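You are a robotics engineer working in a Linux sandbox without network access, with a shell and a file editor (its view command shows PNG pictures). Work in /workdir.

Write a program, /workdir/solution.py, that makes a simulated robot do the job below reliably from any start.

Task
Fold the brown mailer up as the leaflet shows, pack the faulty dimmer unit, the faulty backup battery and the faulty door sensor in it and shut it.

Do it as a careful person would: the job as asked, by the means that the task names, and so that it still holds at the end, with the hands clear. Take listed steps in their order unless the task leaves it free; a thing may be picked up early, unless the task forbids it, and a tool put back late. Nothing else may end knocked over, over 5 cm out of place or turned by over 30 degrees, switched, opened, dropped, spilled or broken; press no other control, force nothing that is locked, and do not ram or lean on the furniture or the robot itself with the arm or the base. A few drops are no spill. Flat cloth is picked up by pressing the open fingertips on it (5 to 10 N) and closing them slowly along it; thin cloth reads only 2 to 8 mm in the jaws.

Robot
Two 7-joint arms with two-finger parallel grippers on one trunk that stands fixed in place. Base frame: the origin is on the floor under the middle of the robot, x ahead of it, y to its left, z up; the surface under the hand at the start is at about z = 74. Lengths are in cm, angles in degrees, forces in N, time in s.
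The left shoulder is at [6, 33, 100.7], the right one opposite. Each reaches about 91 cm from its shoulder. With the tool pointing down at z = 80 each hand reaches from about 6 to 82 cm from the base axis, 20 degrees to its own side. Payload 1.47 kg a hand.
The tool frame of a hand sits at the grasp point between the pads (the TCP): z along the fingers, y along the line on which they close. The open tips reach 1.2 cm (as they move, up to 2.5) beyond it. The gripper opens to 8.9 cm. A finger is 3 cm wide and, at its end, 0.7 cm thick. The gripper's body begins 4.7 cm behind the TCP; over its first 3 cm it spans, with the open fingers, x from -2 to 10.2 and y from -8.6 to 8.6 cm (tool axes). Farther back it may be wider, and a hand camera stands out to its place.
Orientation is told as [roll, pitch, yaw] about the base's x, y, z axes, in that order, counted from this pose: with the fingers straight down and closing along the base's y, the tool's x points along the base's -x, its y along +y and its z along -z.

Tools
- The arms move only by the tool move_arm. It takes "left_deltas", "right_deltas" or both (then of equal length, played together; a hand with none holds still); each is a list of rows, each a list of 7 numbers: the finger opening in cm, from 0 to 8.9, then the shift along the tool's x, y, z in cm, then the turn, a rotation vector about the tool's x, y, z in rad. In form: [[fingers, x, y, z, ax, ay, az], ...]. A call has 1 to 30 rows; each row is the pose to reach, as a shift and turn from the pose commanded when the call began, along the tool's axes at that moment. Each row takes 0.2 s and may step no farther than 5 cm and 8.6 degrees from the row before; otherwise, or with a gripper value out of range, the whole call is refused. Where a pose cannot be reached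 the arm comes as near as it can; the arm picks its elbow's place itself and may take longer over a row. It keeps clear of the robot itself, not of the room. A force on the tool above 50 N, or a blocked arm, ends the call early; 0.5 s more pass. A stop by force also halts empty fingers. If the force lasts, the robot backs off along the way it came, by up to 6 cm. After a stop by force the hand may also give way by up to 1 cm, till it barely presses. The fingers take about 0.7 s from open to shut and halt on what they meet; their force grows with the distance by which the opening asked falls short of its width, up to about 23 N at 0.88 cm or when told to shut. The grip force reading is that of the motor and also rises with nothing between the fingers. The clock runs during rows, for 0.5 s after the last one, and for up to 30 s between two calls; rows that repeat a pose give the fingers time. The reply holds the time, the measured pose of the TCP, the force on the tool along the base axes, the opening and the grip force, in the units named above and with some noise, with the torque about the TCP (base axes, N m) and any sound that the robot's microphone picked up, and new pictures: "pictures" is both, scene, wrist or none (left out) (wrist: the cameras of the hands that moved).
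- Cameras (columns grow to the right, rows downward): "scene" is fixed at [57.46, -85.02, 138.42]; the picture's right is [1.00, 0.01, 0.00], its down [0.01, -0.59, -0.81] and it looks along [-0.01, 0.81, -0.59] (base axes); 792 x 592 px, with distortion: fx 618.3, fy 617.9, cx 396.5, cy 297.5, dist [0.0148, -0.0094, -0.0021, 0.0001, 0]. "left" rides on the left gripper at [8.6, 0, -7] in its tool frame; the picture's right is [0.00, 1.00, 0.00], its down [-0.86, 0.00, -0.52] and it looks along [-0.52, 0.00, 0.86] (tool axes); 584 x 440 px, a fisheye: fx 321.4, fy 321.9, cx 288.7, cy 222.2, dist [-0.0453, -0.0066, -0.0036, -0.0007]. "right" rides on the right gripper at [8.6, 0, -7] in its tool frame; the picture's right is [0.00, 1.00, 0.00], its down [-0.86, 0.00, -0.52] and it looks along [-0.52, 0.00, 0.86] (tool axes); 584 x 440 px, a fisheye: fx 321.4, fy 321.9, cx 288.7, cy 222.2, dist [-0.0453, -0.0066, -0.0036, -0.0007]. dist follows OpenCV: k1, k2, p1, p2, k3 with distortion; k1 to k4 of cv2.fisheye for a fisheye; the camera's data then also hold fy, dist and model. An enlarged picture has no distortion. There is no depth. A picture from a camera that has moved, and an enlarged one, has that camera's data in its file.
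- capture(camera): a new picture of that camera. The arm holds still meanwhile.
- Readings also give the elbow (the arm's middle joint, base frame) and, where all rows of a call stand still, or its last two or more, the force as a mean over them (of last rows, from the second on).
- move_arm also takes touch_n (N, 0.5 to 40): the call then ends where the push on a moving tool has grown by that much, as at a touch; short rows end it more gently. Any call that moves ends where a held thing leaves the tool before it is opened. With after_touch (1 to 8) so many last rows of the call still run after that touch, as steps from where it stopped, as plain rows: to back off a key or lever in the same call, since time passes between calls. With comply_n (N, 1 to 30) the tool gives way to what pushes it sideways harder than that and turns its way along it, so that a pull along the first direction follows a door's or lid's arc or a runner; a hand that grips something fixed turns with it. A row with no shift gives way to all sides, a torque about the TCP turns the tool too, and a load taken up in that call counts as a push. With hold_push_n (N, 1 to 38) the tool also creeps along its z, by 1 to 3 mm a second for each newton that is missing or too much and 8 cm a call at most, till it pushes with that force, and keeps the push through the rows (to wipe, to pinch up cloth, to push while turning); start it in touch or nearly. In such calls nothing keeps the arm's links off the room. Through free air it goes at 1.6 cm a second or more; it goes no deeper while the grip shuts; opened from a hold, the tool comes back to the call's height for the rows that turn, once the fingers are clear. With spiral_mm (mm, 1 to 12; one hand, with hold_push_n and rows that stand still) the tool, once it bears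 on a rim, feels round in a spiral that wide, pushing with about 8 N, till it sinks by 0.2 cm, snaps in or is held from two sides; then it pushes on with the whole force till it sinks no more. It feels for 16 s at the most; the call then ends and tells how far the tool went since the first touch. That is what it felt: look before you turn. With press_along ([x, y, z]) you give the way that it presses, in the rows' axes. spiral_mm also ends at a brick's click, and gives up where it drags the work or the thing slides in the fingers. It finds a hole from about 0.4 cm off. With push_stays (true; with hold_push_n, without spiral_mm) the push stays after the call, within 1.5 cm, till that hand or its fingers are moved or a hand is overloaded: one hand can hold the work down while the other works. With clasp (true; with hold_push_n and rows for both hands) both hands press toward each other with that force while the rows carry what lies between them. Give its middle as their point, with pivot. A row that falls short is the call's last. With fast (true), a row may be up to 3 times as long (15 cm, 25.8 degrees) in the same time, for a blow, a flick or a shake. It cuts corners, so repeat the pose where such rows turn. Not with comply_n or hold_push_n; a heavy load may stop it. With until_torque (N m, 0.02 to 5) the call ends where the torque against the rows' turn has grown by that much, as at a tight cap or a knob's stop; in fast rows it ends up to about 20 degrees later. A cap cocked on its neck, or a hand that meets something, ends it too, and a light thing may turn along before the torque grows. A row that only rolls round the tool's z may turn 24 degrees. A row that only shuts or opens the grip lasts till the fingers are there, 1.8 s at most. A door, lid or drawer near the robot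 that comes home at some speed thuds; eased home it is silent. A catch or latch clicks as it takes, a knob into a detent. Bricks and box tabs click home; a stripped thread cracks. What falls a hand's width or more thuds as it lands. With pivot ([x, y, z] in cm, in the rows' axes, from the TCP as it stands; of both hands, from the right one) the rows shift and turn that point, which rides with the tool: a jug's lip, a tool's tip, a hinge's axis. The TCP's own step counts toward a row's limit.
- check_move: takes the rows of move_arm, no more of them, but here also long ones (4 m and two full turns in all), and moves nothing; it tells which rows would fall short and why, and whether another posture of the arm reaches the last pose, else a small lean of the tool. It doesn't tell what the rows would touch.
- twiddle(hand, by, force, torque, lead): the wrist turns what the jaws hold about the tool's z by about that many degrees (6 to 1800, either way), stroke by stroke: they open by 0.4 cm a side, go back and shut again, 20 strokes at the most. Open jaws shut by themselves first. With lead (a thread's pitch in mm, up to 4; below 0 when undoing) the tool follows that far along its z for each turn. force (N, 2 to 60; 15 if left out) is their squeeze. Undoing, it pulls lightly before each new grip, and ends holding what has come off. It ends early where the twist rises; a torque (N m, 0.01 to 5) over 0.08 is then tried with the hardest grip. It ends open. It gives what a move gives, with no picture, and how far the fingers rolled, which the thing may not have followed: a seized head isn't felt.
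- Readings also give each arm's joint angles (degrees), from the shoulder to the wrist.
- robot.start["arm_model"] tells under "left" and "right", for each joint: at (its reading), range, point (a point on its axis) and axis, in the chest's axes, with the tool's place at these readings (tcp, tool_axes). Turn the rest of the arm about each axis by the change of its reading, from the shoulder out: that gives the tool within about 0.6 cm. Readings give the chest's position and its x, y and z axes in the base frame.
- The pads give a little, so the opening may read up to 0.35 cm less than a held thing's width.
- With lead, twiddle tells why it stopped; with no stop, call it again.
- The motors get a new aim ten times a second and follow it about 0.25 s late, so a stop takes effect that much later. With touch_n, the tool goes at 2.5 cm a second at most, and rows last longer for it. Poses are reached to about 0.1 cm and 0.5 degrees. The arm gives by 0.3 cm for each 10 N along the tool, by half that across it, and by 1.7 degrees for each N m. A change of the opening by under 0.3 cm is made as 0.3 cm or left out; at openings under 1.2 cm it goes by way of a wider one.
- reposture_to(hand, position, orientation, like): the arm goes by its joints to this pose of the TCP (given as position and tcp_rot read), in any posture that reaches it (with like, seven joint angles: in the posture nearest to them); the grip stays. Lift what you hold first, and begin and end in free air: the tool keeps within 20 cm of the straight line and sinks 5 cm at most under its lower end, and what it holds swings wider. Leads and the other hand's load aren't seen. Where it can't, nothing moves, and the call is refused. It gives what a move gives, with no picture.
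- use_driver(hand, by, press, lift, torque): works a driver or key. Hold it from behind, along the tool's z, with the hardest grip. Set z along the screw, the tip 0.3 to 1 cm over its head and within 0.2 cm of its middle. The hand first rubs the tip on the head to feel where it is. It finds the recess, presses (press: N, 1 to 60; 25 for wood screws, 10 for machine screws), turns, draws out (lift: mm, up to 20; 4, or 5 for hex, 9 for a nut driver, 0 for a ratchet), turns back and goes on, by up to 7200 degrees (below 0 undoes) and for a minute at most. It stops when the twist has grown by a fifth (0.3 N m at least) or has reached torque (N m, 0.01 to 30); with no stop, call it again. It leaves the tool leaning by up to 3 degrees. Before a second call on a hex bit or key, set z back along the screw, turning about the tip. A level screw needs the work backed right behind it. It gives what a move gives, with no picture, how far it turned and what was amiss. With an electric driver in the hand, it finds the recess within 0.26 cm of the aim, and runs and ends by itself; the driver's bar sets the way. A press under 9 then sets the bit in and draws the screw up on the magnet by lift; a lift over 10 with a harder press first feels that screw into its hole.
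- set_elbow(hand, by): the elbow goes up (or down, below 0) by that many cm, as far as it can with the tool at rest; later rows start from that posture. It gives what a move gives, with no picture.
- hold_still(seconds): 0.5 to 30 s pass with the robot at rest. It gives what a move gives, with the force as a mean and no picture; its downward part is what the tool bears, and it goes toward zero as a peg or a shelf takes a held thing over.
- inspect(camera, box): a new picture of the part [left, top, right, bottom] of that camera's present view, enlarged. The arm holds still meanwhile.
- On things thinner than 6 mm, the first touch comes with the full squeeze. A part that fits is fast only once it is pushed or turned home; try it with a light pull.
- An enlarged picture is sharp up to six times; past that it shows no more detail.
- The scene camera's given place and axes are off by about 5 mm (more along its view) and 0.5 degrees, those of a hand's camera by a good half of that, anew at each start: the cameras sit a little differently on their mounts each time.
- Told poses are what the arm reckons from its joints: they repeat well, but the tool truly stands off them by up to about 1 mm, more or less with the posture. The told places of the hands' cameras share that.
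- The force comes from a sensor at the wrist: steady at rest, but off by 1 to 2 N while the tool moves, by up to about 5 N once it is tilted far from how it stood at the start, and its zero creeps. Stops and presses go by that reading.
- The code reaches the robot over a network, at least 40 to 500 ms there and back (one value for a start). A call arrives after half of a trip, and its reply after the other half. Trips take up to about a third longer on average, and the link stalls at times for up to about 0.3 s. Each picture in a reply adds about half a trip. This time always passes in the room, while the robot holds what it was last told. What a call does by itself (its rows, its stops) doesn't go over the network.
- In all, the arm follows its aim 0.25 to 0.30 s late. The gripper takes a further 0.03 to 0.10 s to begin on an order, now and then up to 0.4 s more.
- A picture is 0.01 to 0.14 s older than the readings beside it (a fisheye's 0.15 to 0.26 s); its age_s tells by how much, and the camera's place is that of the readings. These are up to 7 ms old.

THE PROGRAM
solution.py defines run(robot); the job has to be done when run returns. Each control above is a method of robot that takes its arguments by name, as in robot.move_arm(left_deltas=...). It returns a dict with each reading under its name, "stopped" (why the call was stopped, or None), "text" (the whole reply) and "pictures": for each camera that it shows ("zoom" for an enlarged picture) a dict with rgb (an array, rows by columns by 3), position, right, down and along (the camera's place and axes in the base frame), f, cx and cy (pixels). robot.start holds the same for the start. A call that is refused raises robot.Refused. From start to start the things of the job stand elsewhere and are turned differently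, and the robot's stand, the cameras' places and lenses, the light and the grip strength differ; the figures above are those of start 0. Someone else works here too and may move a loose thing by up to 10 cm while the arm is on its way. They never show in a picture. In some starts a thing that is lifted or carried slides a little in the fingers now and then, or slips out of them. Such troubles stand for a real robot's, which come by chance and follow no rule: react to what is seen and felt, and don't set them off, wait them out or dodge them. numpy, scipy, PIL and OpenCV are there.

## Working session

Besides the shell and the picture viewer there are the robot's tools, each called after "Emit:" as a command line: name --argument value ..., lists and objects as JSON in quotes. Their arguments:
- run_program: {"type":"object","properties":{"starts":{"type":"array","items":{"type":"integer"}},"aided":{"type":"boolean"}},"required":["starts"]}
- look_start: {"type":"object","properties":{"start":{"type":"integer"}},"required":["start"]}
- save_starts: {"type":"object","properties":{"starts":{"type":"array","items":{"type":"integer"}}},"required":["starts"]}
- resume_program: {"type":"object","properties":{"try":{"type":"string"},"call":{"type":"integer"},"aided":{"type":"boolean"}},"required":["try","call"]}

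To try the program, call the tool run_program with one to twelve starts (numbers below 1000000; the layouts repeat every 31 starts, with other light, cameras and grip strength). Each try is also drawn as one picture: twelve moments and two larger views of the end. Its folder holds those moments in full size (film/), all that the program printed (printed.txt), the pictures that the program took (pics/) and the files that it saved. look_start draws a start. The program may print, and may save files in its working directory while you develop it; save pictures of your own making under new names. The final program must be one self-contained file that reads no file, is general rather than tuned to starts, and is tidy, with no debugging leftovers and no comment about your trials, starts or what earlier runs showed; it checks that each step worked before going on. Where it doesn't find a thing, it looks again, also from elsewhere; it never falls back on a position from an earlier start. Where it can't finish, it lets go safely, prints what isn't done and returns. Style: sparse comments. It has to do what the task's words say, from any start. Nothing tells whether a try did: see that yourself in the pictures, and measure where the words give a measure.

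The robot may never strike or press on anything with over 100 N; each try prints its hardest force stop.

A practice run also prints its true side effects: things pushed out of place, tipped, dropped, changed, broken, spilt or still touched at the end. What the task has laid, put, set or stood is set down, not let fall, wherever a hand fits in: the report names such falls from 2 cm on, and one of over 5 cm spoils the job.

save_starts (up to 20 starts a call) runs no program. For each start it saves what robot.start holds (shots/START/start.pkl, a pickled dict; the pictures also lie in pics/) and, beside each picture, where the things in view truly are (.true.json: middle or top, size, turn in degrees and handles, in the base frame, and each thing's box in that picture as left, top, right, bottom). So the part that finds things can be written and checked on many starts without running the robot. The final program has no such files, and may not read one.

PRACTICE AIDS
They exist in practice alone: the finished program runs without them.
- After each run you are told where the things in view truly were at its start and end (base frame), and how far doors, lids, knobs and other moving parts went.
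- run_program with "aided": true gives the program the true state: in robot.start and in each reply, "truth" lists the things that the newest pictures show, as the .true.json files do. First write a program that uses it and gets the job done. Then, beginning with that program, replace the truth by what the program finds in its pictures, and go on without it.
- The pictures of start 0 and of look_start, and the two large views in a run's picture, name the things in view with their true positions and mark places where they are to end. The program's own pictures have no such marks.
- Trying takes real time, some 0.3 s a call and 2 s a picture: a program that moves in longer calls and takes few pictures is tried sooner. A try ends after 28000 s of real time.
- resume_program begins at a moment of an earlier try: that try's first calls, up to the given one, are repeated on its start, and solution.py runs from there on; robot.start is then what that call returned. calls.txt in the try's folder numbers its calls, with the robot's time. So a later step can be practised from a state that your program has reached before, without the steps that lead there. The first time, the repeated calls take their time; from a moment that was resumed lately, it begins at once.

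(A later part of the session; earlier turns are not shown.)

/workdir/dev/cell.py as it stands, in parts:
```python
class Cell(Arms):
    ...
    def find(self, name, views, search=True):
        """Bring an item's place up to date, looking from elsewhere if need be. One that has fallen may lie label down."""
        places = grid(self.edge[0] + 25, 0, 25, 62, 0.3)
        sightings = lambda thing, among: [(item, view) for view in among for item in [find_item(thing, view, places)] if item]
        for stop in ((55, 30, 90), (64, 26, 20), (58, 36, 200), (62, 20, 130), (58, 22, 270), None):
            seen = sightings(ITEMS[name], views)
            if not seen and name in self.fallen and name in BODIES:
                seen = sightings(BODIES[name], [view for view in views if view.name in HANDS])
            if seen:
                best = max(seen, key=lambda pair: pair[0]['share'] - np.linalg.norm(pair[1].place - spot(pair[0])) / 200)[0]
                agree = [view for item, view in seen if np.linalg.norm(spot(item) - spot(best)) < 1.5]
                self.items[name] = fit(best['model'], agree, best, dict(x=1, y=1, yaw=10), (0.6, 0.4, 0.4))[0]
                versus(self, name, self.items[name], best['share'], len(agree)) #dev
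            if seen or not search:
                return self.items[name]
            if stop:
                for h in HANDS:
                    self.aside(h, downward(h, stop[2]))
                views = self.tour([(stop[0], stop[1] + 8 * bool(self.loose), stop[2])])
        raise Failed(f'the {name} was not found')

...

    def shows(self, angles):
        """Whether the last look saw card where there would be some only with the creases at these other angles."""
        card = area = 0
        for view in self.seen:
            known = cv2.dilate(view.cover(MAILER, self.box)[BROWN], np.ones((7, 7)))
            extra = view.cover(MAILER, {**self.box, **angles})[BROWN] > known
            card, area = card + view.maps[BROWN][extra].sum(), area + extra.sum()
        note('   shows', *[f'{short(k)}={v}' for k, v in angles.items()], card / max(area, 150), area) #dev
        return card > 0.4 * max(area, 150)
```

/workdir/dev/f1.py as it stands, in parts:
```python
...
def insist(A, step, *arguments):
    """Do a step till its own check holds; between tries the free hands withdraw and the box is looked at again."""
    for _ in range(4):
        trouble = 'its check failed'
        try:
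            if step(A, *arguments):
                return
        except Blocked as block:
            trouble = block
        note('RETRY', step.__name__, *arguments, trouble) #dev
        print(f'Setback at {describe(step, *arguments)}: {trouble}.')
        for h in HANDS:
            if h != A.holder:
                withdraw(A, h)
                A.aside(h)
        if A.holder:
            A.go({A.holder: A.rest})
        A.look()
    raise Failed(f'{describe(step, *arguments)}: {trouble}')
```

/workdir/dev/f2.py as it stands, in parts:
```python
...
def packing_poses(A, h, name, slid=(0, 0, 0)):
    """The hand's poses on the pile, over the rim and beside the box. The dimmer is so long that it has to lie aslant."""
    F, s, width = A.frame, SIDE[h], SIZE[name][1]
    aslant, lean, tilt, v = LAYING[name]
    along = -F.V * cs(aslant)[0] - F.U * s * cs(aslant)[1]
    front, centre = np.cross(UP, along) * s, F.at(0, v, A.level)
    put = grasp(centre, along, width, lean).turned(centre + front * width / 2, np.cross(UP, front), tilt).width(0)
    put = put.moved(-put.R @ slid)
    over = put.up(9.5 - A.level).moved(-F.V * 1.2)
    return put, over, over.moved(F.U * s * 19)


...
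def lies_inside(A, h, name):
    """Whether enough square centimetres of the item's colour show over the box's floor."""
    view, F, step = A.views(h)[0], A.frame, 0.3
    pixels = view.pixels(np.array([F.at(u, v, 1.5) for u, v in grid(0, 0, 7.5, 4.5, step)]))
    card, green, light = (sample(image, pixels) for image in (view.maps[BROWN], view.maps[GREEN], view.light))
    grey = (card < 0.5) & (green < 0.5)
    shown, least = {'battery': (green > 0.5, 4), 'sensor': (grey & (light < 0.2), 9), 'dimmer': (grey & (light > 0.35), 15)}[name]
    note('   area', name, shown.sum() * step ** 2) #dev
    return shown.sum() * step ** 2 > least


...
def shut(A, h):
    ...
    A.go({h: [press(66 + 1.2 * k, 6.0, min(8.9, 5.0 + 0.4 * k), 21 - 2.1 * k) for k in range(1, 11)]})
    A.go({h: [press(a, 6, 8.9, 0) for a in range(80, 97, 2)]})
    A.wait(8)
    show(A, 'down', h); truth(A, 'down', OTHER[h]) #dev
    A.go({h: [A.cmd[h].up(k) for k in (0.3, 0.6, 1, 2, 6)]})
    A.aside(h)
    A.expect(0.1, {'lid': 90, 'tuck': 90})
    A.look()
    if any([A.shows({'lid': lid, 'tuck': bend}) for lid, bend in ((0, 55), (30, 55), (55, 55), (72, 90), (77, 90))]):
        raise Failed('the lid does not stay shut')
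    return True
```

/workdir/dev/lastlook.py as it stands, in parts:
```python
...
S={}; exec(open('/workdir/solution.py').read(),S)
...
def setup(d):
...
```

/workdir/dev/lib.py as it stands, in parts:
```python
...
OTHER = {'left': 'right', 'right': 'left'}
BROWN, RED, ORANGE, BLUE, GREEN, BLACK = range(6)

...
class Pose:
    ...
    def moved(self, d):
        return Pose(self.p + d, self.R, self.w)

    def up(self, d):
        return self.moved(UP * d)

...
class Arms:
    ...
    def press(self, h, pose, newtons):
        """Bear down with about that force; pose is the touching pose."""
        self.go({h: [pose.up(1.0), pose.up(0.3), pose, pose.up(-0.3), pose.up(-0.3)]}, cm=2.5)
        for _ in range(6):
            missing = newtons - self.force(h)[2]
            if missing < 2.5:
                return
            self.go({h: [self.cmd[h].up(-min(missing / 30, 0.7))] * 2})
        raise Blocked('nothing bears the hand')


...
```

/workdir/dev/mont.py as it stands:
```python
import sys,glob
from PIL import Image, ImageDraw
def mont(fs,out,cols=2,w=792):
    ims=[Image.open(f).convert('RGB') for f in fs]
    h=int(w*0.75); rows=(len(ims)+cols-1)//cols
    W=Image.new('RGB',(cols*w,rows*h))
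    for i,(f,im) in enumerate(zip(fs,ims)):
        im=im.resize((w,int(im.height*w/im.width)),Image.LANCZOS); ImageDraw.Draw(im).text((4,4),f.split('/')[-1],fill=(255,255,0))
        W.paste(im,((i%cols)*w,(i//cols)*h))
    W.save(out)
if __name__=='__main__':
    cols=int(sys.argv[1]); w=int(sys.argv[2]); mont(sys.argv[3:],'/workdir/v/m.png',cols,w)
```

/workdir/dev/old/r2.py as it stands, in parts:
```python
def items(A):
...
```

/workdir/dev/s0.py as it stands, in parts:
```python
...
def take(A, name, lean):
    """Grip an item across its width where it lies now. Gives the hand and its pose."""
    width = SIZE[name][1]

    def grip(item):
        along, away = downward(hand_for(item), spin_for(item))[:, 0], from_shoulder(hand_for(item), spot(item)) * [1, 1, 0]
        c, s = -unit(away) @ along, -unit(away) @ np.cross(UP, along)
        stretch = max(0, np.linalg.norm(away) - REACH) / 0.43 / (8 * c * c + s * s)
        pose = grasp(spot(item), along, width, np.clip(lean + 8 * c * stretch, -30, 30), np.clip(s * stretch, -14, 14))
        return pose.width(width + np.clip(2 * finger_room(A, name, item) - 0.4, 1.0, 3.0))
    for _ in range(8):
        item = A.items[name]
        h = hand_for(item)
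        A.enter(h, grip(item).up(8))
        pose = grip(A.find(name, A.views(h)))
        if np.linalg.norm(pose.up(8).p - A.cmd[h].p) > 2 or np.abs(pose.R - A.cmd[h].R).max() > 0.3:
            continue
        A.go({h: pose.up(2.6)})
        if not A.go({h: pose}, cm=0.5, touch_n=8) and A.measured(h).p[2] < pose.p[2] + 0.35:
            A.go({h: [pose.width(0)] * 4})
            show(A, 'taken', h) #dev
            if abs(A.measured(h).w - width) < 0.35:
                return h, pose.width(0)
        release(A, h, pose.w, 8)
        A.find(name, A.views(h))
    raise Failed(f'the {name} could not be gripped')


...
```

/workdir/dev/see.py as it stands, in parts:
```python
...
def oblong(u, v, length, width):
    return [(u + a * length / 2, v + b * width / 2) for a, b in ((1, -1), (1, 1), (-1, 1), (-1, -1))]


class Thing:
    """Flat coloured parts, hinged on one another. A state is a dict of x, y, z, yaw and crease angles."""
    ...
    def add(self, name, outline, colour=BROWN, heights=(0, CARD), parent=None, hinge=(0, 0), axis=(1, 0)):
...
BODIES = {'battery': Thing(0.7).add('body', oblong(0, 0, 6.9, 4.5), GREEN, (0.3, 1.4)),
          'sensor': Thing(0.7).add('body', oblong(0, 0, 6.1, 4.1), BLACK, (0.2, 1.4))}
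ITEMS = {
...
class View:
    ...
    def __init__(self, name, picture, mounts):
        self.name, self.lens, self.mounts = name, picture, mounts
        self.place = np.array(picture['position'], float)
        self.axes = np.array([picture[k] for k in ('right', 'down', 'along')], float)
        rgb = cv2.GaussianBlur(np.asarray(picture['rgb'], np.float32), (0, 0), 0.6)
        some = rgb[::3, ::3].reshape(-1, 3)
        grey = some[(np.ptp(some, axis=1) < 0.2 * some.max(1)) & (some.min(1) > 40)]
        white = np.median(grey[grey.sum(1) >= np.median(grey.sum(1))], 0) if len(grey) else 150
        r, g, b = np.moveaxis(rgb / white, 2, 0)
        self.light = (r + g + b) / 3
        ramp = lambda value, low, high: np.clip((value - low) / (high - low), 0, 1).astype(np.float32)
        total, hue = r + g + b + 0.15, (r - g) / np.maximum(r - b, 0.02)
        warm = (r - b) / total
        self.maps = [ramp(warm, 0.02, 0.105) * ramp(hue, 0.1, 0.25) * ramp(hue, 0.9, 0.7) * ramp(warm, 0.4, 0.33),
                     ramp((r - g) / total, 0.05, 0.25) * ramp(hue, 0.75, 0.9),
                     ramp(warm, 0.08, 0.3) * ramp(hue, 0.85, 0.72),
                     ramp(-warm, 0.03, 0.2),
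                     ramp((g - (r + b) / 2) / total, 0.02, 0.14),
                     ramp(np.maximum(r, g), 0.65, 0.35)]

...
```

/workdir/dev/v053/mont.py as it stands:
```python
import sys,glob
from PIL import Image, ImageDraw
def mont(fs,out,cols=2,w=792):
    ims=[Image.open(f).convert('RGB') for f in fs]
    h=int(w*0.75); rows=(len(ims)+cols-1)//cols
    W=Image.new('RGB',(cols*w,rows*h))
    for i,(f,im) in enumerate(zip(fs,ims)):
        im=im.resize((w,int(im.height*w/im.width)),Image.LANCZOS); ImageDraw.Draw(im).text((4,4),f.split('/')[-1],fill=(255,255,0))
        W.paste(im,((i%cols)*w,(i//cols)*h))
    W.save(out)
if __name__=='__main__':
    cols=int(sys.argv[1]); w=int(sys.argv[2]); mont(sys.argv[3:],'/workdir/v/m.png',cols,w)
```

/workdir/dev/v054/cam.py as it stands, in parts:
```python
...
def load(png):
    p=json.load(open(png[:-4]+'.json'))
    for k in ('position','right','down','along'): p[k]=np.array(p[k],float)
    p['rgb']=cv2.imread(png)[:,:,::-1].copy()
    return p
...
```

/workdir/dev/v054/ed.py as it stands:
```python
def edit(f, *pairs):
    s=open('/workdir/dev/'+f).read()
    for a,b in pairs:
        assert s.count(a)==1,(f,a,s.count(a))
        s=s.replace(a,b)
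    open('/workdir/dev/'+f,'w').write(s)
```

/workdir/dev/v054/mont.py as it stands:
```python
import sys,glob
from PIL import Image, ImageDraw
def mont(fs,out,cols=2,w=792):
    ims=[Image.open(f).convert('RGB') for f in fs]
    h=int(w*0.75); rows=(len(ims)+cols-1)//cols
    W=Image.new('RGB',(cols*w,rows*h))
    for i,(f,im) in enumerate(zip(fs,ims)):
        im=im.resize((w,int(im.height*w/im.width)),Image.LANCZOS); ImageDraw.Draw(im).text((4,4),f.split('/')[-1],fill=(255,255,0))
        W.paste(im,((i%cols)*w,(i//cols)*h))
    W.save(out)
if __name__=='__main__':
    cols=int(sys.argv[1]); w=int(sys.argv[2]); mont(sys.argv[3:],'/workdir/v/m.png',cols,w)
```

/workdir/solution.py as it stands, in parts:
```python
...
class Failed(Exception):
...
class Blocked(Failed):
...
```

```bash
cd /workdir; for n in 38 4; do echo "== $n"; d=runs/057_start$n; head -1 $d/log.txt | cut -c1-120; sed -n '/DONE side_wall right/,$p' $d/log.txt | grep -E "DROPPED|inside|FAILED|^   (battery|sensor|dimmer)\[|left the tool| set |in hand|reach" | sed -E "s/'//g; s/np.float64//g" | cut -c1-150; done | tail -n +9; for n in 10 22 37; do grep -E "shows" runs/057_start$n/log.txt | tail -5 | tr '\n' ' '; echo; done; grep -E "^(45[0-9]|46[0-9]|47[0-9]|48[0-9]|49[0-9]|50[0-9]) " runs/057_start38/full.txt | grep " move l" | cut -c1-80 | head -40
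```

```text
   DROPPED battery [58.8  9.6 86.5] {x: 62.7, y: 16.7, z: 74.8, yaw: 177.0, tilt: 180}
   inside False None
   battery[409] 62.8,16.6,-2 err 0.1,-0.1,-179.0 tilt180 1.00 1
   battery[435] 62.7,16.7,-1 err 0.0,-0.0,-178.4 tilt180 0.97 2
   battery[440] 62.7,16.5,-3 err -0.0,-0.2,180.0 tilt180 1.00 1
   battery[449] 69.1,43.0,91 err -0.1,-0.0,0.6 tilt180 1.00 1
   battery[473] 69.1,43.0,91 err -0.1,-0.0,0.6 tilt180 1.00 1
     # 477 move_arm stopped in row 7 (left hand): the held thing left the tool; the commanded pose is now the measured one
   inside False None
   battery[491] 67.3,40.6,76 err 0.0,0.1,2.8 tilt180 1.00 2
   battery[500] 67.2,40.5,73 err -0.1,0.0,0.4 tilt180 1.00 1
   in hand [-0.32 -0.77] -0.62 -0.83 0.00
     # 509 move_arm stopped in row 1 (left hand): the held thing left the tool; the commanded pose is now the measured one
   inside False None
   battery[520] 58.9,18.9,1 err 0.0,-0.1,1.1 tilt180 1.00 1
PACK FAILED pack battery: its check failed
   sensor[534] 59.3,-42.9,90 err 0.2,-0.0,0.0 1.00 1
   in hand [ 0.03 -0.06] -0.14 0.30 0.67
   DROPPED sensor [58.7 -9.6 86.6] {x: 59.4, y: -13.5, z: 74.8, yaw: 175.0, tilt: 180}
   inside False None
   sensor[556] 59.5,-13.4,-5 err 0.1,0.1,-179.6 tilt180 0.87 1
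   sensor[582] 59.5,-13.5,175 err 0.1,0.0,0.1 tilt180 1.00 1
   sensor[587] 59.5,-13.5,175 err 0.1,-0.0,-0.1 tilt180 1.00 1
   sensor[596] 59.3,-43.0,90 err 0.2,-0.0,179.7 tilt180 1.00 1
   sensor[620] 59.2,-43.1,-90 err 0.1,-0.1,-0.2 tilt180 1.00 1
   in hand [ 0.04 -0.07] -0.07 0.02 0.60
[630] set -0.03 t=1029 | R w4.19 STOP  row 18 (r
   inside True 0.27
   dimmer[646] 59.1,43.0,-90 err -0.1,-0.0,0.1 1.00 1
   in hand [-0.07 -0.07] -0.04 0.27 1.00
   DROPPED dimmer [58.8 11.  86.8] {x: 54.9, y: 11.7, z: 74.9, yaw: -180.0, tilt: 0}
   inside False None
   dimmer[668] 55.0,11.5,-179 err 0.1,-0.2,0.7 0.94 1
   dimmer[694] 55.0,11.6,-179 err 0.1,-0.1,0.6 1.00 1
   dimmer[699] 54.9,11.5,-180 err -0.0,-0.2,0.2 1.00 1
   dimmer[708] 59.2,43.0,90 err -0.1,-0.1,0.2 1.00 1
   dimmer[732] 59.2,43.1,90 err -0.1,-0.0,0.1 1.00 1
   in hand [-0.16 -0.15] 0.06 0.12 1.00
[742] set 5.02 t=1194 | L w4.00 STOP  row 5 (le
[743] set -0.02 t=1197 | L w4.00 STOP  row 13 (l
   inside True 1.88
== 4
DROPS {'battery': [6.988768168984956], 'sensor': [8.047072335413047], 'dimmer': [11.548381861547991]}
   battery[336] 49.0,43.0,-90 err -0.1,-0.0,-0.1 1.00 1
     # 340 move_arm stopped in row 6 (left hand): the held thing left the tool; the commanded pose is now the measured one
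   inside False None
   battery[354] 49.7,41.3,-101 err 0.1,0.0,-1.1 0.95 1
   battery[363] 49.6,41.3,-101 err -0.0,-0.0,-0.7 1.00 1
   in hand [-0.03 -0.03] 0.05 -0.15 0.96
   DROPPED battery [52.9  6.1 86.4] {x: 53.1, y: 3.6, z: 75.1, yaw: 178.0, tilt: 180}
   inside True None
   sensor[390] 49.2,-43.1,90 err 0.1,-0.1,-0.3 0.90 1
   in hand [ 0.01 -0.05] -0.03 0.00 0.67
   DROPPED sensor [52.9 -9.  86.4] {x: 53.9, y: -4.4, z: 75.1, yaw: -176.0, tilt: 180}
   inside True None
   dimmer[417] 59.0,42.9,-90 err -0.1,-0.1,0.2 1.00 1
   in hand [-0.04 -0.16] 0.10 -0.03 1.00
   DROPPED dimmer [53.  10.4 86.8] {x: 49.2, y: 13.1, z: 74.9, yaw: -149.0, tilt: 180}
   inside False None
PACK FAILED the dimmer was not found
     # 551 move_arm right hand out of reach, approached as far as the arm can: row 4 (row 4: the arm is stretched; short by 2.2 cm and 0.0 degrees)
RETRY wing right the right hand cannot reach its place
     # 552 move_arm right hand out of reach, approached as far as the arm can: row 4 (row 4: the arm is stretched; short by 2.2 cm and 0.0 degrees)
FAILED the right hand cannot reach its place
     # 557 move_arm right hand out of reach, approached as far as the arm can: row 4 (row 4: the arm is stretched; short by 2.2 cm and 0.0 degrees)
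   shows lid=0 tuck=55 0.01 7140    shows lid=30 tuck=55 0.02 6729    shows lid=55 tuck=55 0.03 6073    shows lid=72 tuck=90 0.12 665    shows lid=77 tuck=90 0.38 203 
   shows lid=0 tuck=55 0.00 7844    shows lid=30 tuck=55 0.01 7489    shows lid=55 tuck=55 0.01 7001    shows lid=72 tuck=90 0.08 985    shows lid=77 tuck=90 0.22 343 
   shows lid=0 tuck=55 0.00 7509    shows lid=30 tuck=55 0.01 6030    shows lid=55 tuck=55 0.01 5446    shows lid=72 tuck=90 0.05 689    shows lid=77 tuck=90 0.14 251 
467 773s move l | 52.0,34.2,99.2 r0,-0,90 F0,0,1 w8.87 q-19,-3,17,116,1,67,-92 |
469 778s move l | 51.9,33.9,99.0 r0,-15,-90 F1,1,0 w7.60 q-22,-2,14,116,16,69,75
471 785s move l | 69.1,42.6,84.9 r0,-10,90 F-0,0,1 w7.60 q-14,39,11,82,-20,60,-8
474 788s move l | 69.0,42.6,79.4 r0,-10,90 F-0,0,1 w7.60 q-14,44,10,84,-21,54,-8
475 790s move l | 69.0,42.7,76.9 r0,-10,91 F-1,-0,1 w7.60 q-13,46,10,84,-22,51,-
476 792s move l | 69.0,42.7,76.9 r0,-10,91 F-0,-0,1 w4.61 q-13,46,10,84,-22,51,-
477 794s move l | 64.5,36.9,79.3 r0,-10,52 F-1,0,1 w0.00 q-19,33,19,106,-28,40,-
478 796s move l | 64.4,36.9,86.3 r0,-10,52 F-0,0,0 w5.40 q-21,26,22,104,-24,48,-
479 798s move l | 52.0,34.0,99.0 r0,-10,52 F-0,0,1 w5.44 q-24,-8,25,123,-6,58,-1
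481 802s move l | 58.4,19.1,86.3 r0,-10,1 F0,0,1 w5.40 q-52,66,90,113,-77,76,-11
482 804s move l | 58.6,0.1,86.2 r0,-10,1 F-0,0,1 w5.40 q-19,67,83,92,-77,80,-108
485 808s move l | 58.4,18.9,87.3 r0,-10,0 F-0,0,0 w5.40 q-52,66,91,112,-76,77,-1
486 810s move l | 52.0,33.9,98.9 r0,-10,0 F0,-0,0 w8.87 q-84,64,113,122,-63,87,-
496 820s move l | 52.0,34.1,99.0 r-0,-15,-90 F0,0,0 w7.60 q-0,-1,-8,115,16,69,76
498 827s move l | 67.2,40.1,85.0 r-0,-10,76 F-0,0,1 w7.60 q-1,33,-3,93,-10,52,-1
501 830s move l | 67.0,40.2,79.5 r-0,-10,74 F-0,0,1 w7.60 q-2,37,-2,95,-12,44,-1
502 832s move l | 67.0,40.2,77.0 r-0,-10,74 F-0,0,1 w7.60 q-2,40,-3,96,-12,42,-1
503 834s move l | 67.0,40.2,76.9 r-0,-10,74 F-0,0,1 w4.61 q-2,40,-3,96,-12,42,-1
504 837s move l | 58.6,19.1,79.8 r0,-10,0 F-1,0,1 w3.92 q-4,24,20,120,-22,29,-14
509 839s move l | 58.6,19.1,80.1 r0,-10,0 F-0,0,1 w0.00 q-4,24,20,120,-22,29,-14
```

View /workdir/runs/057_start10/film.png

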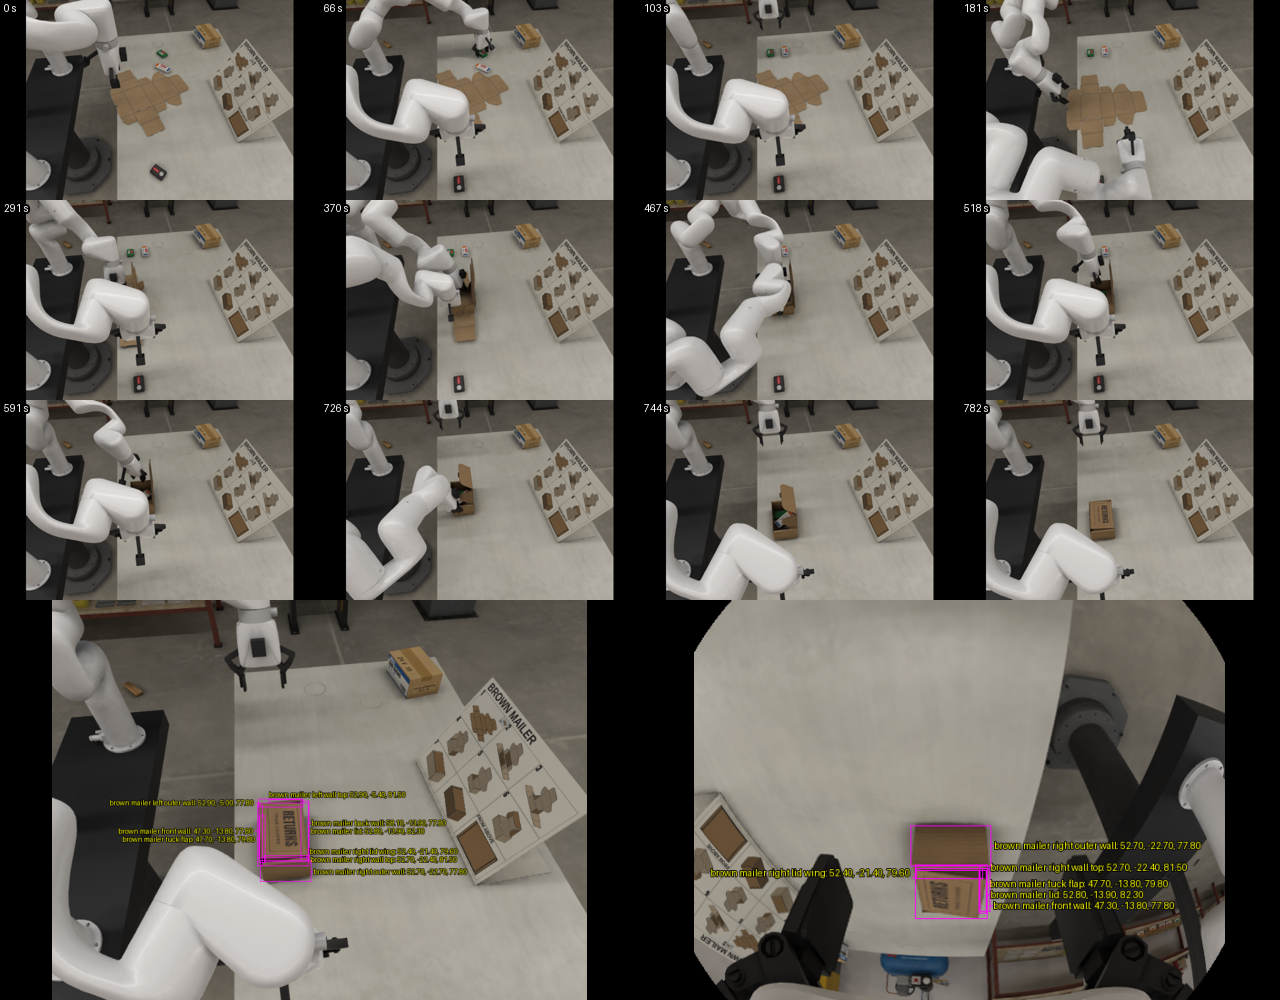

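```bash
cd /workdir; d=runs/057_start37; grep -n -B12 -A14 "RETRY hold_front" $d/log.txt | cut -c1-170; grep -l "Setback at hold front" runs/05[3-7]*/printed.txt; python3 - <<'E'
import glob,json
for f in sorted(glob.glob('/workdir/runs/057_start4/pics/*_left.json')):
    j=json.load(open(f)); n=int(f.split('/')[-1][:3])
    if 440<n<540: print(n,[round(x) for x in j['position']],end='; ')
E
```

```text
48-[155] base held t=253 | R e0.8 0d F-8,-3,19 w0.00
49-   look[159] 46.3,-1.7,-90 err -0.0,-0.1,-0.2 back=93/93 0.57
50-[164] pinch t=270 | L e0.5 1d F1,-2,3 w0.32 | R e0.8 1d F-2,-0,16 w0.00
51-[168] free t=277 | L e0.4 1d F0,1,4 w0.32
52-   look[172] 46.6,-1.0,-90 err -0.1,0.8,0.2 tilt3 back=94/92 Rbe=-45/-39 0.43
53-DONE raise_front 172 278.00
54-   look[177] 53.7,0.1,-90 err -0.1,0.9,-0.1 tilt3 back=91/92 Lbe=-50/-39 Rbe=-50/-39 0.40
55-   look[191] 53.9,-0.5,-90 err 0.0,0.2,-0.0 tilt3 back=86/86 Lbe=-42/-39 Rfe=92/96 0.36
56-   shows Rfe=0 0.06 1733
57-   shows Rbe=0 0.05 2286
58-   shows Rbe=-40 0.00 6071
59-DONE ears right 192 318.20
60:RETRY hold_front right its check failed
61-   look[204] 53.8,-0.6,-90 err 0.0,-0.1,-0.2 back=85/87 Lbe=-43/-39 Rfe=92/96 0.51
62-[209] on wall t=348 | L w0.28 | R w0.28
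63-   look[216] 53.6,-0.6,-90 err 0.0,-0.1,-0.1 tilt1 back=85/87 Rfe=92/96 0.72
64-   look[230] 53.7,-0.6,-90 err 0.1,-0.1,-0.2 tilt1 back=82/83 Rfe=92/96 0.66
65-   shows Lfe=0 0.00 1854
66-   shows Lbe=0 0.00 2431
67-   shows Lbe=-40 0.00 5763
68-DONE ears left 231 394.90
69-   look[235] 53.6,-0.6,-90 err 0.0,-0.1,-0.1 tilt1 back=81/83 Rfe=92/96 0.72
70-   look[248] 53.6,-0.6,-90 err 0.0,-0.1,-0.1 tilt1 back=87/88 Rfe=93/96 0.71
71-DONE nudge_back left 248 416.40
72-[259] pinched t=441 | L e0.3 0d F-1,3,6 w0.97 | R w0.32
73-[260] outward t=444 | L F-0,0,4 w0.92 | R w0.28
74-     # 261 move_arm heard: click, click
runs/054_start1023/printed.txt
runs/057_start37/printed.txt
447 [52, 44, 104]; 453 [59, 32, 89]; 460 [46, 10, 84]; 468 [46, -9, 91]; 474 [52, 44, 103]; 478 [52, 44, 103]; 487 [52, 44, 104]; 492 [52, 44, 104]; 500 [52, 28, 104]; 506 [55, 13, 108]; 516 [56, 15, 108]; 526 [66, 31, 108]; 536 [68, 5, 108]; 
```

```bash
cd /workdir; d=runs/057_start4/pics; python3 dev/mont.py 2 584 $d/500_left.png $d/506_left.png $d/526_left.png $(ls runs/057_start37/pics/*_right.png | awk -F/ '{split($NF,a,"_"); if (a[1]>440 && a[1]<470) print}' | head -1)
```

```text
(no output)
```

View /workdir/v/m.png

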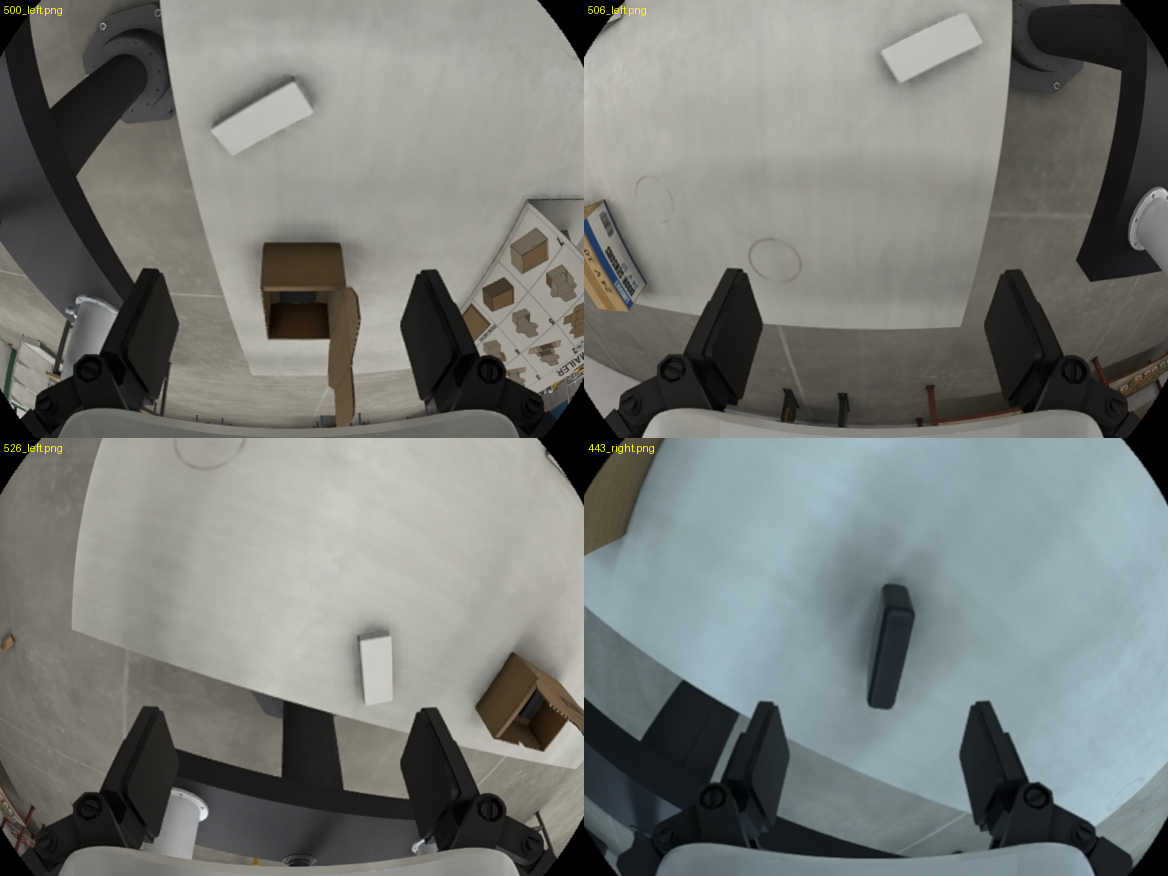

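```bash
cd /workdir; PYTHONPATH=dev python3 - <<'E'
from ed import edit
edit('lib.py',("BROWN, RED, ORANGE, BLUE, GREEN, BLACK = range(6)","BROWN, RED, ORANGE, BLUE, GREEN, BLACK, WHITE = range(7)")) if 'BLACK = range' in open('dev/lib.py').read() else edit('see.py',("BLACK = range(6)","BLACK, WHITE = range(7)"))
edit('see.py',("ramp(np.maximum(r, g), 0.65, 0.35)]","ramp(np.maximum(r, g), 0.65, 0.35),\n                     ramp(self.light / cv2.blur(self.light + 0.01, (61, 61)), 0.97, 1.12) * ramp(self.light, 0.4, 0.6)]"),
("BLACK, (0.2, 1.4))}","BLACK, (0.2, 1.4)),\n          'dimmer': Thing(0.7).add('body', oblong(0, 0, 9.9, 3.9), WHITE, (1.75, 1.75))}"))
edit('cell.py',(" and name in BODIES:",":"),
("def shows(self, angles):","def shows(self, angles, share=0.4):"),("return card > 0.4 * max","return card > share * max"))
edit('f1.py',("""    for _ in range(4):
        trouble""","""    for _ in range(6):
        trouble"""))
edit('f2.py',("over = put.up(9.5 - A.level).moved(-F.V * 1.2)","over = put.up(9.5 - A.level).moved(-F.V * (1.2 if aslant else 0.3))"),
("(grey & (light > 0.35), 15)","(grey & (light > 0.35), 12)"),
("'tuck': bend}) for lid","'tuck': bend}, 0.08) for lid"))
E
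dev/final.sh
cat > /tmp/t3.py <<'E'
import sys; sys.argv=['x']; sys.path.insert(0,'/workdir/dev')
from lastlook import *
def two(d):
    A,fs,V=setup(d); places=S['grid'](A.edge[0]+25,0,25,62,0.3); out=d.split('/')[-1]
    l=[f for f in fs if 'scene' not in f]
    l=[f for f in l if 470<int(f.split('/')[-1][:3])<545] if d.endswith('057_start4') else l[2:8]+l[-2:]+l[len(l)//2:len(l)//2+4]
    for f in l:
        v=V([f])[0]; r=S['find_item'](S['ITEMS']['dimmer'],v,places); b=S['find_item'](S['BODIES']['dimmer'],v,places)
        if b: out+=f" |{f.split('/')[-1][:5]} {b['x']:.1f},{b['y']:.1f},{b['yaw']:.0f} s{b['share']:.2f}"+(' =' if r and np.hypot(r['x']-b['x'],r['y']-b['y'])<1 else ' ?')
    return out
with Pool(4) as P: print(*P.map(two,['/workdir/runs/057_start4']+sorted(glob.glob('/workdir/runs/05[34]*'))),sep='\n')
E
timeout 570 python3 /tmp/t3.py
```

```text
057_start4 |487_l 90.9,-12.0,125 s0.62 ? |506_l 49.3,13.0,31 s0.97 ? |526_l 49.2,12.9,31 s0.88 ? |527_r 61.0,-5.1,98 s0.76 ?
053_start400 |006_l 52.6,16.0,66 s0.85 ? |016_l 52.7,16.1,66 s0.72 ? |267_r 69.9,-4.4,36 s0.70 ? |288_l 72.7,-0.9,90 s0.70 ?
053_start401 |251_r 62.7,-9.0,31 s0.76 ? |256_r 66.8,-6.5,32 s0.70 ?
053_start402 |006_l 61.6,30.8,74 s0.90 = |011_l 62.2,32.4,74 s0.72 ? |016_l 62.1,32.6,75 s0.92 ? |266_l 91.1,2.4,14 s0.63 ? |267_r 71.2,-4.0,34 s0.70 ? |272_r 38.0,22.3,117 s0.72 ?
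053_start405
053_start409 |006_l 57.2,29.9,152 s0.85 = |011_l 55.9,30.7,153 s0.65 ? |015_l 58.5,29.4,152 s0.69 ? |260_r 37.2,22.0,116 s0.72 ? |265_r 67.6,-5.8,33 s0.70 ?
053_start410 |011_l 67.3,-18.0,56 s0.67 ? |313_l 52.1,-0.5,90 s0.65 ?
053_start411 |011_l 54.2,-27.3,76 s0.69 ? |017_r 45.9,-35.4,172 s0.81 ? |282_r 69.9,-3.8,36 s0.70 ?
053_start416 |006_l 59.8,32.4,82 s0.90 = |012_r 51.5,27.9,-1 s0.63 ? |505_l 47.3,-26.5,89 s0.70 ? |506_r 47.4,-3.3,90 s0.70 ? |265_r 74.7,-3.3,34 s0.70 ? |270_r 72.5,-4.8,34 s0.70 ?
053_start419 |269_r 68.9,-5.1,33 s0.70 ?
053_start421 |011_l 59.8,33.8,31 s0.70 = |267_r 71.5,-4.8,35 s0.70 ? |272_r 71.5,-4.8,35 s0.70 ?
053_start429 |011_l 56.2,-24.8,107 s0.64 ? |266_r 69.0,-4.8,34 s0.70 ? |271_r 68.8,-4.9,34 s0.70 ?
053_start430 |011_l 67.5,27.0,140 s0.70 ? |016_l 67.5,27.1,140 s0.62 ? |267_r 62.3,-9.5,32 s0.75 ? |272_r 62.2,-9.6,32 s0.70 ?
054_start10028 |006_l 67.2,26.5,13 s0.82 = |011_l 68.7,26.9,193 s0.72 ? |012_r 77.5,-6.4,21 s0.71 ? |267_r 38.2,23.0,115 s0.71 ? |272_r 38.1,22.9,111 s0.96 ?
054_start1023 |007_r 38.7,-10.3,81 s0.65 ? |530_r 42.7,54.0,92 s0.62 ? |280_r 61.9,-10.0,33 s0.80 ? |295_r 61.3,-10.6,30 s0.65 ?
054_start11022 |007_l 58.4,48.8,164 s0.62 = |012_l 77.5,9.5,87 s0.65 ? |271_r 72.2,-3.3,33 s0.70 ? |276_r 37.5,23.2,116 s0.63 ?
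054_start12016 |006_l 72.3,26.9,165 s0.68 ? |011_l 75.1,26.1,166 s0.91 ? |012_r 73.0,11.2,64 s0.62 ? |524_r 42.8,53.2,92 s0.63 ? |274_r 68.6,-5.5,35 s0.70 ? |289_r 69.0,-5.5,34 s0.70 ?
054_start2016 |012_r 78.4,4.4,44 s0.68 ? |269_r 63.1,-8.6,33 s0.76 ?
054_start3010 |011_l 78.4,2.6,53 s0.76 ? |012_r 78.5,0.4,52 s0.82 ? |272_r 62.8,-9.5,34 s0.76 ? |287_r 37.7,22.0,116 s0.73 ?
054_start4003 |006_l 56.1,13.5,118 s0.92 ? |011_l 56.1,13.5,119 s0.75 ? |012_r 55.5,14.7,120 s0.75 = |287_r 69.3,-5.0,34 s0.70 ? |292_r 69.2,-5.1,34 s0.70 ?
054_start5027 |008_r 43.0,-18.9,78 s0.62 ? |013_r 71.3,16.4,135 s0.80 = |018_r 43.0,47.2,90 s0.62 ?
054_start6023 |006_l 55.9,25.1,118 s0.85 = |011_l 54.3,-29.6,70 s0.78 ? |016_l 55.2,26.5,118 s0.70 ? |017_r 53.6,-31.9,72 s0.65 ? |282_r 37.4,22.0,118 s0.71 ?
054_start7016 |015_l 67.6,25.4,139 s0.62 ? |281_r 68.6,-4.9,34 s0.70 ?
054_start8010 |011_l 57.2,34.1,118 s0.88 = |269_r 63.9,-10.3,33 s0.65 ?
054_start9004 |011_l 76.1,-7.2,105 s0.68 ? |012_r 79.1,4.3,106 s0.70 ? |215_l 46.3,25.2,-0 s0.70 ? |216_r 42.8,24.0,91 s0.80 ? |226_l 46.2,25.2,-0 s0.70 ?
```

```bash
cd /workdir; PYTHONPATH=dev python3 - <<'E'
from ed import edit
f='lib.py' if 'WHITE = range' in open('dev/lib.py').read() else 'see.py'
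edit(f,("BLACK, WHITE = range(7)","BLACK = range(6)"))
edit('see.py',("ramp(np.maximum(r, g), 0.65, 0.35),\n                     ramp(self.light / cv2.blur(self.light + 0.01, (61, 61)), 0.97, 1.12) * ramp(self.light, 0.4, 0.6)]","ramp(np.maximum(r, g), 0.65, 0.35)]"),
("BLACK, (0.2, 1.4)),\n          'dimmer': Thing(0.7).add('body', oblong(0, 0, 9.9, 3.9), WHITE, (1.75, 1.75))}","BLACK, (0.2, 1.4))}"))
edit('cell.py',("name in self.fallen:","name in self.fallen and name in BODIES:"))
E
dev/final.sh; diff dev/v055/solution.py solution.py
```

```text
4a5
> import copy
307a309,310
> BODIES = {'battery': Thing(0.7).add('body', oblong(0, 0, 6.9, 4.5), GREEN, (0.3, 1.4)),
>           'sensor': Thing(0.7).add('body', oblong(0, 0, 6.1, 4.1), BLACK, (0.2, 1.4))}
309,312c312,313
<     'battery': Thing(0.7).add('body', oblong(0, 0, 6.9, 4.5), GREEN, (0.3, 1.4))
<                          .add('label', oblong(0, 0.75, 3.5, 1.2), RED, (1.7, 1.7)),
<     'sensor': Thing(0.7).add('body', oblong(0, 0, 6.1, 4.1), BLACK, (0.2, 1.4))
<                         .add('label', oblong(1.25, 0, 3.0, 1.5), RED, (1.6, 1.6)),
---
>     'battery': copy.deepcopy(BODIES['battery']).add('label', oblong(0, 0.75, 3.5, 1.2), RED, (1.7, 1.7)),
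>     'sensor': copy.deepcopy(BODIES['sensor']).add('label', oblong(1.25, 0, 3.0, 1.5), RED, (1.6, 1.6)),
476,481c477,483
< def find_item(name, view, places, z=0.0):
<     """The item's state in this view, found by its red label among these places, or None."""
<     thing, best = ITEMS[name], (0.62, None)
<     red = sample(view.maps[RED], view.pixels(np.c_[places, np.full(len(places), TABLE + z + SIZE[name][2])]))
<     spots = places[np.nan_to_num(red) > 0.5]
<     for _ in range(8):
---
> def find_item(thing, view, places, z=0.0):
>     """The item's state in this view, found by the colour of its last part among these places, or None."""
>     mark, best = list(thing.parts.values())[-1], (0.62, None)
>     size, height = max(4, np.linalg.norm(np.ptp(mark['corners'], axis=0))), TABLE + z + mark['corners'][0, 2]
>     tint = sample(view.maps[mark['colour']], view.pixels(np.c_[places, np.full(len(places), height)]))
>     spots = places[np.nan_to_num(tint) > 0.5]
>     for _ in range(40):
484,485c486,487
<         x, y = spots[np.linalg.norm(spots - spots[0], axis=1) < 4].mean(0)
<         spots = spots[np.linalg.norm(spots - [x, y], axis=1) > 3]
---
>         x, y = spots[np.linalg.norm(spots - spots[0], axis=1) < size].mean(0)
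>         spots = spots[np.linalg.norm(spots - [x, y], axis=1) > 0.75 * size]
490c492
<                 best = share, dict(state, share=share)
---
>                 best = share, dict(state, share=share, model=thing)
522a525
>         self.fallen = set()
535c538
<             self.go({h: Pose([x, -y * SIDE[h], TABLE + 27], downward(h, spin), 8.9) for h in HANDS})
---
>             self.go({h: Pose([x, self.middle - y * SIDE[h], TABLE + 27], downward(h, spin), 8.9) for h in HANDS})
561c564
<         """Bring an item's place up to date; if these views do not show it, look from elsewhere."""
---
>         """Bring an item's place up to date, looking from elsewhere if need be. One that has fallen may lie label down."""
562a566
>         sightings = lambda thing, among: [(item, view) for view in among for item in [find_item(thing, view, places)] if item]
564c568,570
<             seen = [(item, view) for view in views for item in [find_item(name, view, places)] if item]
---
>             seen = sightings(ITEMS[name], views)
>             if not seen and name in self.fallen and name in BODIES:
>                 seen = sightings(BODIES[name], [view for view in views if view.name in HANDS])
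568c574
<                 self.items[name] = fit(ITEMS[name], agree, best, dict(x=1, y=1, yaw=10), (0.6, 0.4, 0.4))[0]
---
>                 self.items[name] = fit(best['model'], agree, best, dict(x=1, y=1, yaw=10), (0.6, 0.4, 0.4))[0]
602c608
<     def shows(self, angles):
---
>     def shows(self, angles, share=0.4):
609c615
<         return card > 0.4 * max(area, 150)
---
>         return card > share * max(area, 150)
631c637
<     normals = [unit(e[::-1] * [1, -1]) for corners in (a, b) for e in corners - np.roll(corners, 1, 0)]
---
>     normals = [unit(e[::-1] * [1, -1]) for corners in (a, b) for e in corners - np.roll(corners, 1, 0) if e.any()]
638c644
<     return min(gap(outline, other) for other in others)
---
>     return min((gap(outline, other) for other in others), default=np.inf)
713c719
<         waiting = [name for name in ITEMS if not is_aside(A, name, A.items[name])]
---
>         waiting = [name for name in A.items if not is_aside(A, name, A.items[name])]
718c724
<             name = min(set(ITEMS) - {name}, key=lambda k: np.linalg.norm(spot(A.items[k]) - spot(A.items[name])))
---
>             name = min(set(A.items) - {name}, key=lambda k: np.linalg.norm(spot(A.items[k]) - spot(A.items[name])))
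1102c1108
<     for _ in range(3):
---
>     for _ in range(6):
1125c1131
<     picture, now = dict(A.seen[CAMERAS.index(h)].lens), A.measured(h)
---
>     picture, now, item = dict(A.seen[CAMERAS.index(h)].lens), A.measured(h), A.items[name]
1128,1129c1134,1135
<     state, share = fit(ITEMS[name], [View(h, picture, A.mounts)], A.items[name], dict(x=0.5, y=0.5, z=0.5, yaw=3))
<     return grip.R.T @ (spot(state) + UP * min(state['z'], 0) - spot(A.items[name])) * (share > 0.4)
---
>     state, share = fit(item['model'], [View(h, picture, A.mounts)], item, dict(x=0.5, y=0.5, z=0.5, yaw=3))
>     return grip.R.T @ (spot(state) + UP * min(state['z'], 0) - spot(item)) * (share > 0.4)
1140c1146
<     over = put.up(9.5 - A.level).moved(-F.V * 1.2)
---
>     over = put.up(9.5 - A.level).moved(-F.V * (1.2 if aslant else 0.3))
1168,1171c1174,1202
<     view, places = A.views(h)[0], grid(A.box['x'], A.box['y'], 5, 8, 0.3)
<     # Everything is dark in the box's shade, so there black is what is neither card nor green.
<     view.maps[BLACK] *= (1 - view.maps[BROWN]) * (1 - view.maps[GREEN])
<     return any(find_item(name, view, places, z) for z in {A.level, CARD})
---
>     """Whether enough square centimetres of the item's colour show over the box's floor."""
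>     view, F, step = A.views(h)[0], A.frame, 0.3
>     pixels = view.pixels(np.array([F.at(u, v, 1.5) for u, v in grid(0, 0, 7.5, 4.5, step)]))
>     card, green, light = (sample(image, pixels) for image in (view.maps[BROWN], view.maps[GREEN], view.light))
>     grey = (card < 0.5) & (green < 0.5)
>     shown, least = {'battery': (green > 0.5, 4), 'sensor': (grey & (light < 0.2), 9), 'dimmer': (grey & (light > 0.35), 12)}[name]
>     return shown.sum() * step ** 2 > least
> 
> 
> def shift_box(A, h, y):
>     """Slide the box along the table's edge by one of its side walls."""
>     if A.middle != y:
>         insist(A, hold_side, h)
>         bring(A, y)
>         A.middle = y
>         let_go(A, h, 3.2)
>         A.aside(OTHER[h])
> 
> 
> def make_room(A, name):
>     """Lay an item aside again that has come to lie against another, or by the box, which then gives way meanwhile."""
>     item = A.items[name]
>     h = OTHER[hand_for(item)]
>     if abs(item['y'] - A.box['y']) < 24:
>         shift_box(A, h, -16 * SIDE[h])
>     if A.middle or finger_room(A, name, item) < 0.8:
>         A.find(name, A.views())
>         clear_table(A)
>         shift_box(A, hand_for(A.box), 0)
1175a1207
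>     make_room(A, name)
1180a1213,1215
>     if level is None:
>         A.items[name].update(x=A.cmd[h].p[0], y=A.cmd[h].p[1] - SIDE[h] * 3)
>         A.fallen.add(name)
1191c1226
<         A.find(name, A.seen)
---
>         A.find(name, A.seen, search=False)
1192a1228
>     del A.items[name]
1244,1249c1280
<     if A.middle == 0:
<         insist(A, hold_side, h)
<         bring(A, -14 * SIDE[h])
<         A.middle = -14 * SIDE[h]
<         let_go(A, h, 3.2)
<         A.aside(OTHER[h])
---
>     shift_box(A, h, -14 * SIDE[h])
1281c1312
<     if any([A.shows({'lid': lid, 'tuck': bend}) for lid, bend in ((0, 55), (30, 55), (55, 55), (72, 90), (77, 90))]):
---
>     if any([A.shows({'lid': lid, 'tuck': bend}, 0.08) for lid, bend in ((0, 55), (30, 55), (55, 55), (72, 90), (77, 90))]):
```

```bash
cd /workdir; PYTHONPATH=dev python3 - <<'E'
from ed import edit
edit('s0.py',("    for _ in range(8):\n        item = A.items[name]","    for _ in range(5):\n        item = A.items[name]"),
("raise Failed(f'the {name} could not be gripped')","raise Blocked(f'the {name} could not be gripped')"))
E
dev/final.sh; for a in "0" "5 0.02" "9 0.015" "11 0.02"; do (timeout 400 python3 dev/mock.py $a 2>&1 | tail -3 | cut -c1-160) & done; wait; mkdir -p dev/v058; cp solution.py dev/{lib,see,cell,s0,f1,f2,main}.py dev/v058/; python3 -c "print([n%31 for n in [20006, 40010, 60006, 80002, 100029, 120025, 140021, 160029, 180021, 200029, 220025, 240018]])"
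```

```text
    if any([A.shows({'lid': lid, 'tuck': bend}, 0.08) for lid, bend in ((0, 55), (30, 55), (55, 55), (72, 90), (77, 90))]):
            ~~~~~~~^^^^^^^^^^^^^^^^^^^^^^^^^^^^^^^^^^
TypeError: <lambda>() takes 2 positional arguments but 3 were given
    if any([A.shows({'lid': lid, 'tuck': bend}, 0.08) for lid, bend in ((0, 55), (30, 55), (55, 55), (72, 90), (77, 90))]):
            ~~~~~~~^^^^^^^^^^^^^^^^^^^^^^^^^^^^^^^^^^
TypeError: <lambda>() takes 2 positional arguments but 3 were given
    if any([A.shows({'lid': lid, 'tuck': bend}, 0.08) for lid, bend in ((0, 55), (30, 55), (55, 55), (72, 90), (77, 90))]):
            ~~~~~~~^^^^^^^^^^^^^^^^^^^^^^^^^^^^^^^^^^
TypeError: <lambda>() takes 2 positional arguments but 3 were given
    if any([A.shows({'lid': lid, 'tuck': bend}, 0.08) for lid, bend in ((0, 55), (30, 55), (55, 55), (72, 90), (77, 90))]):
            ~~~~~~~^^^^^^^^^^^^^^^^^^^^^^^^^^^^^^^^^^
TypeError: <lambda>() takes 2 positional arguments but 3 were given
[11, 20, 21, 22, 23, 24, 25, 7, 4, 17, 18, 16]
```

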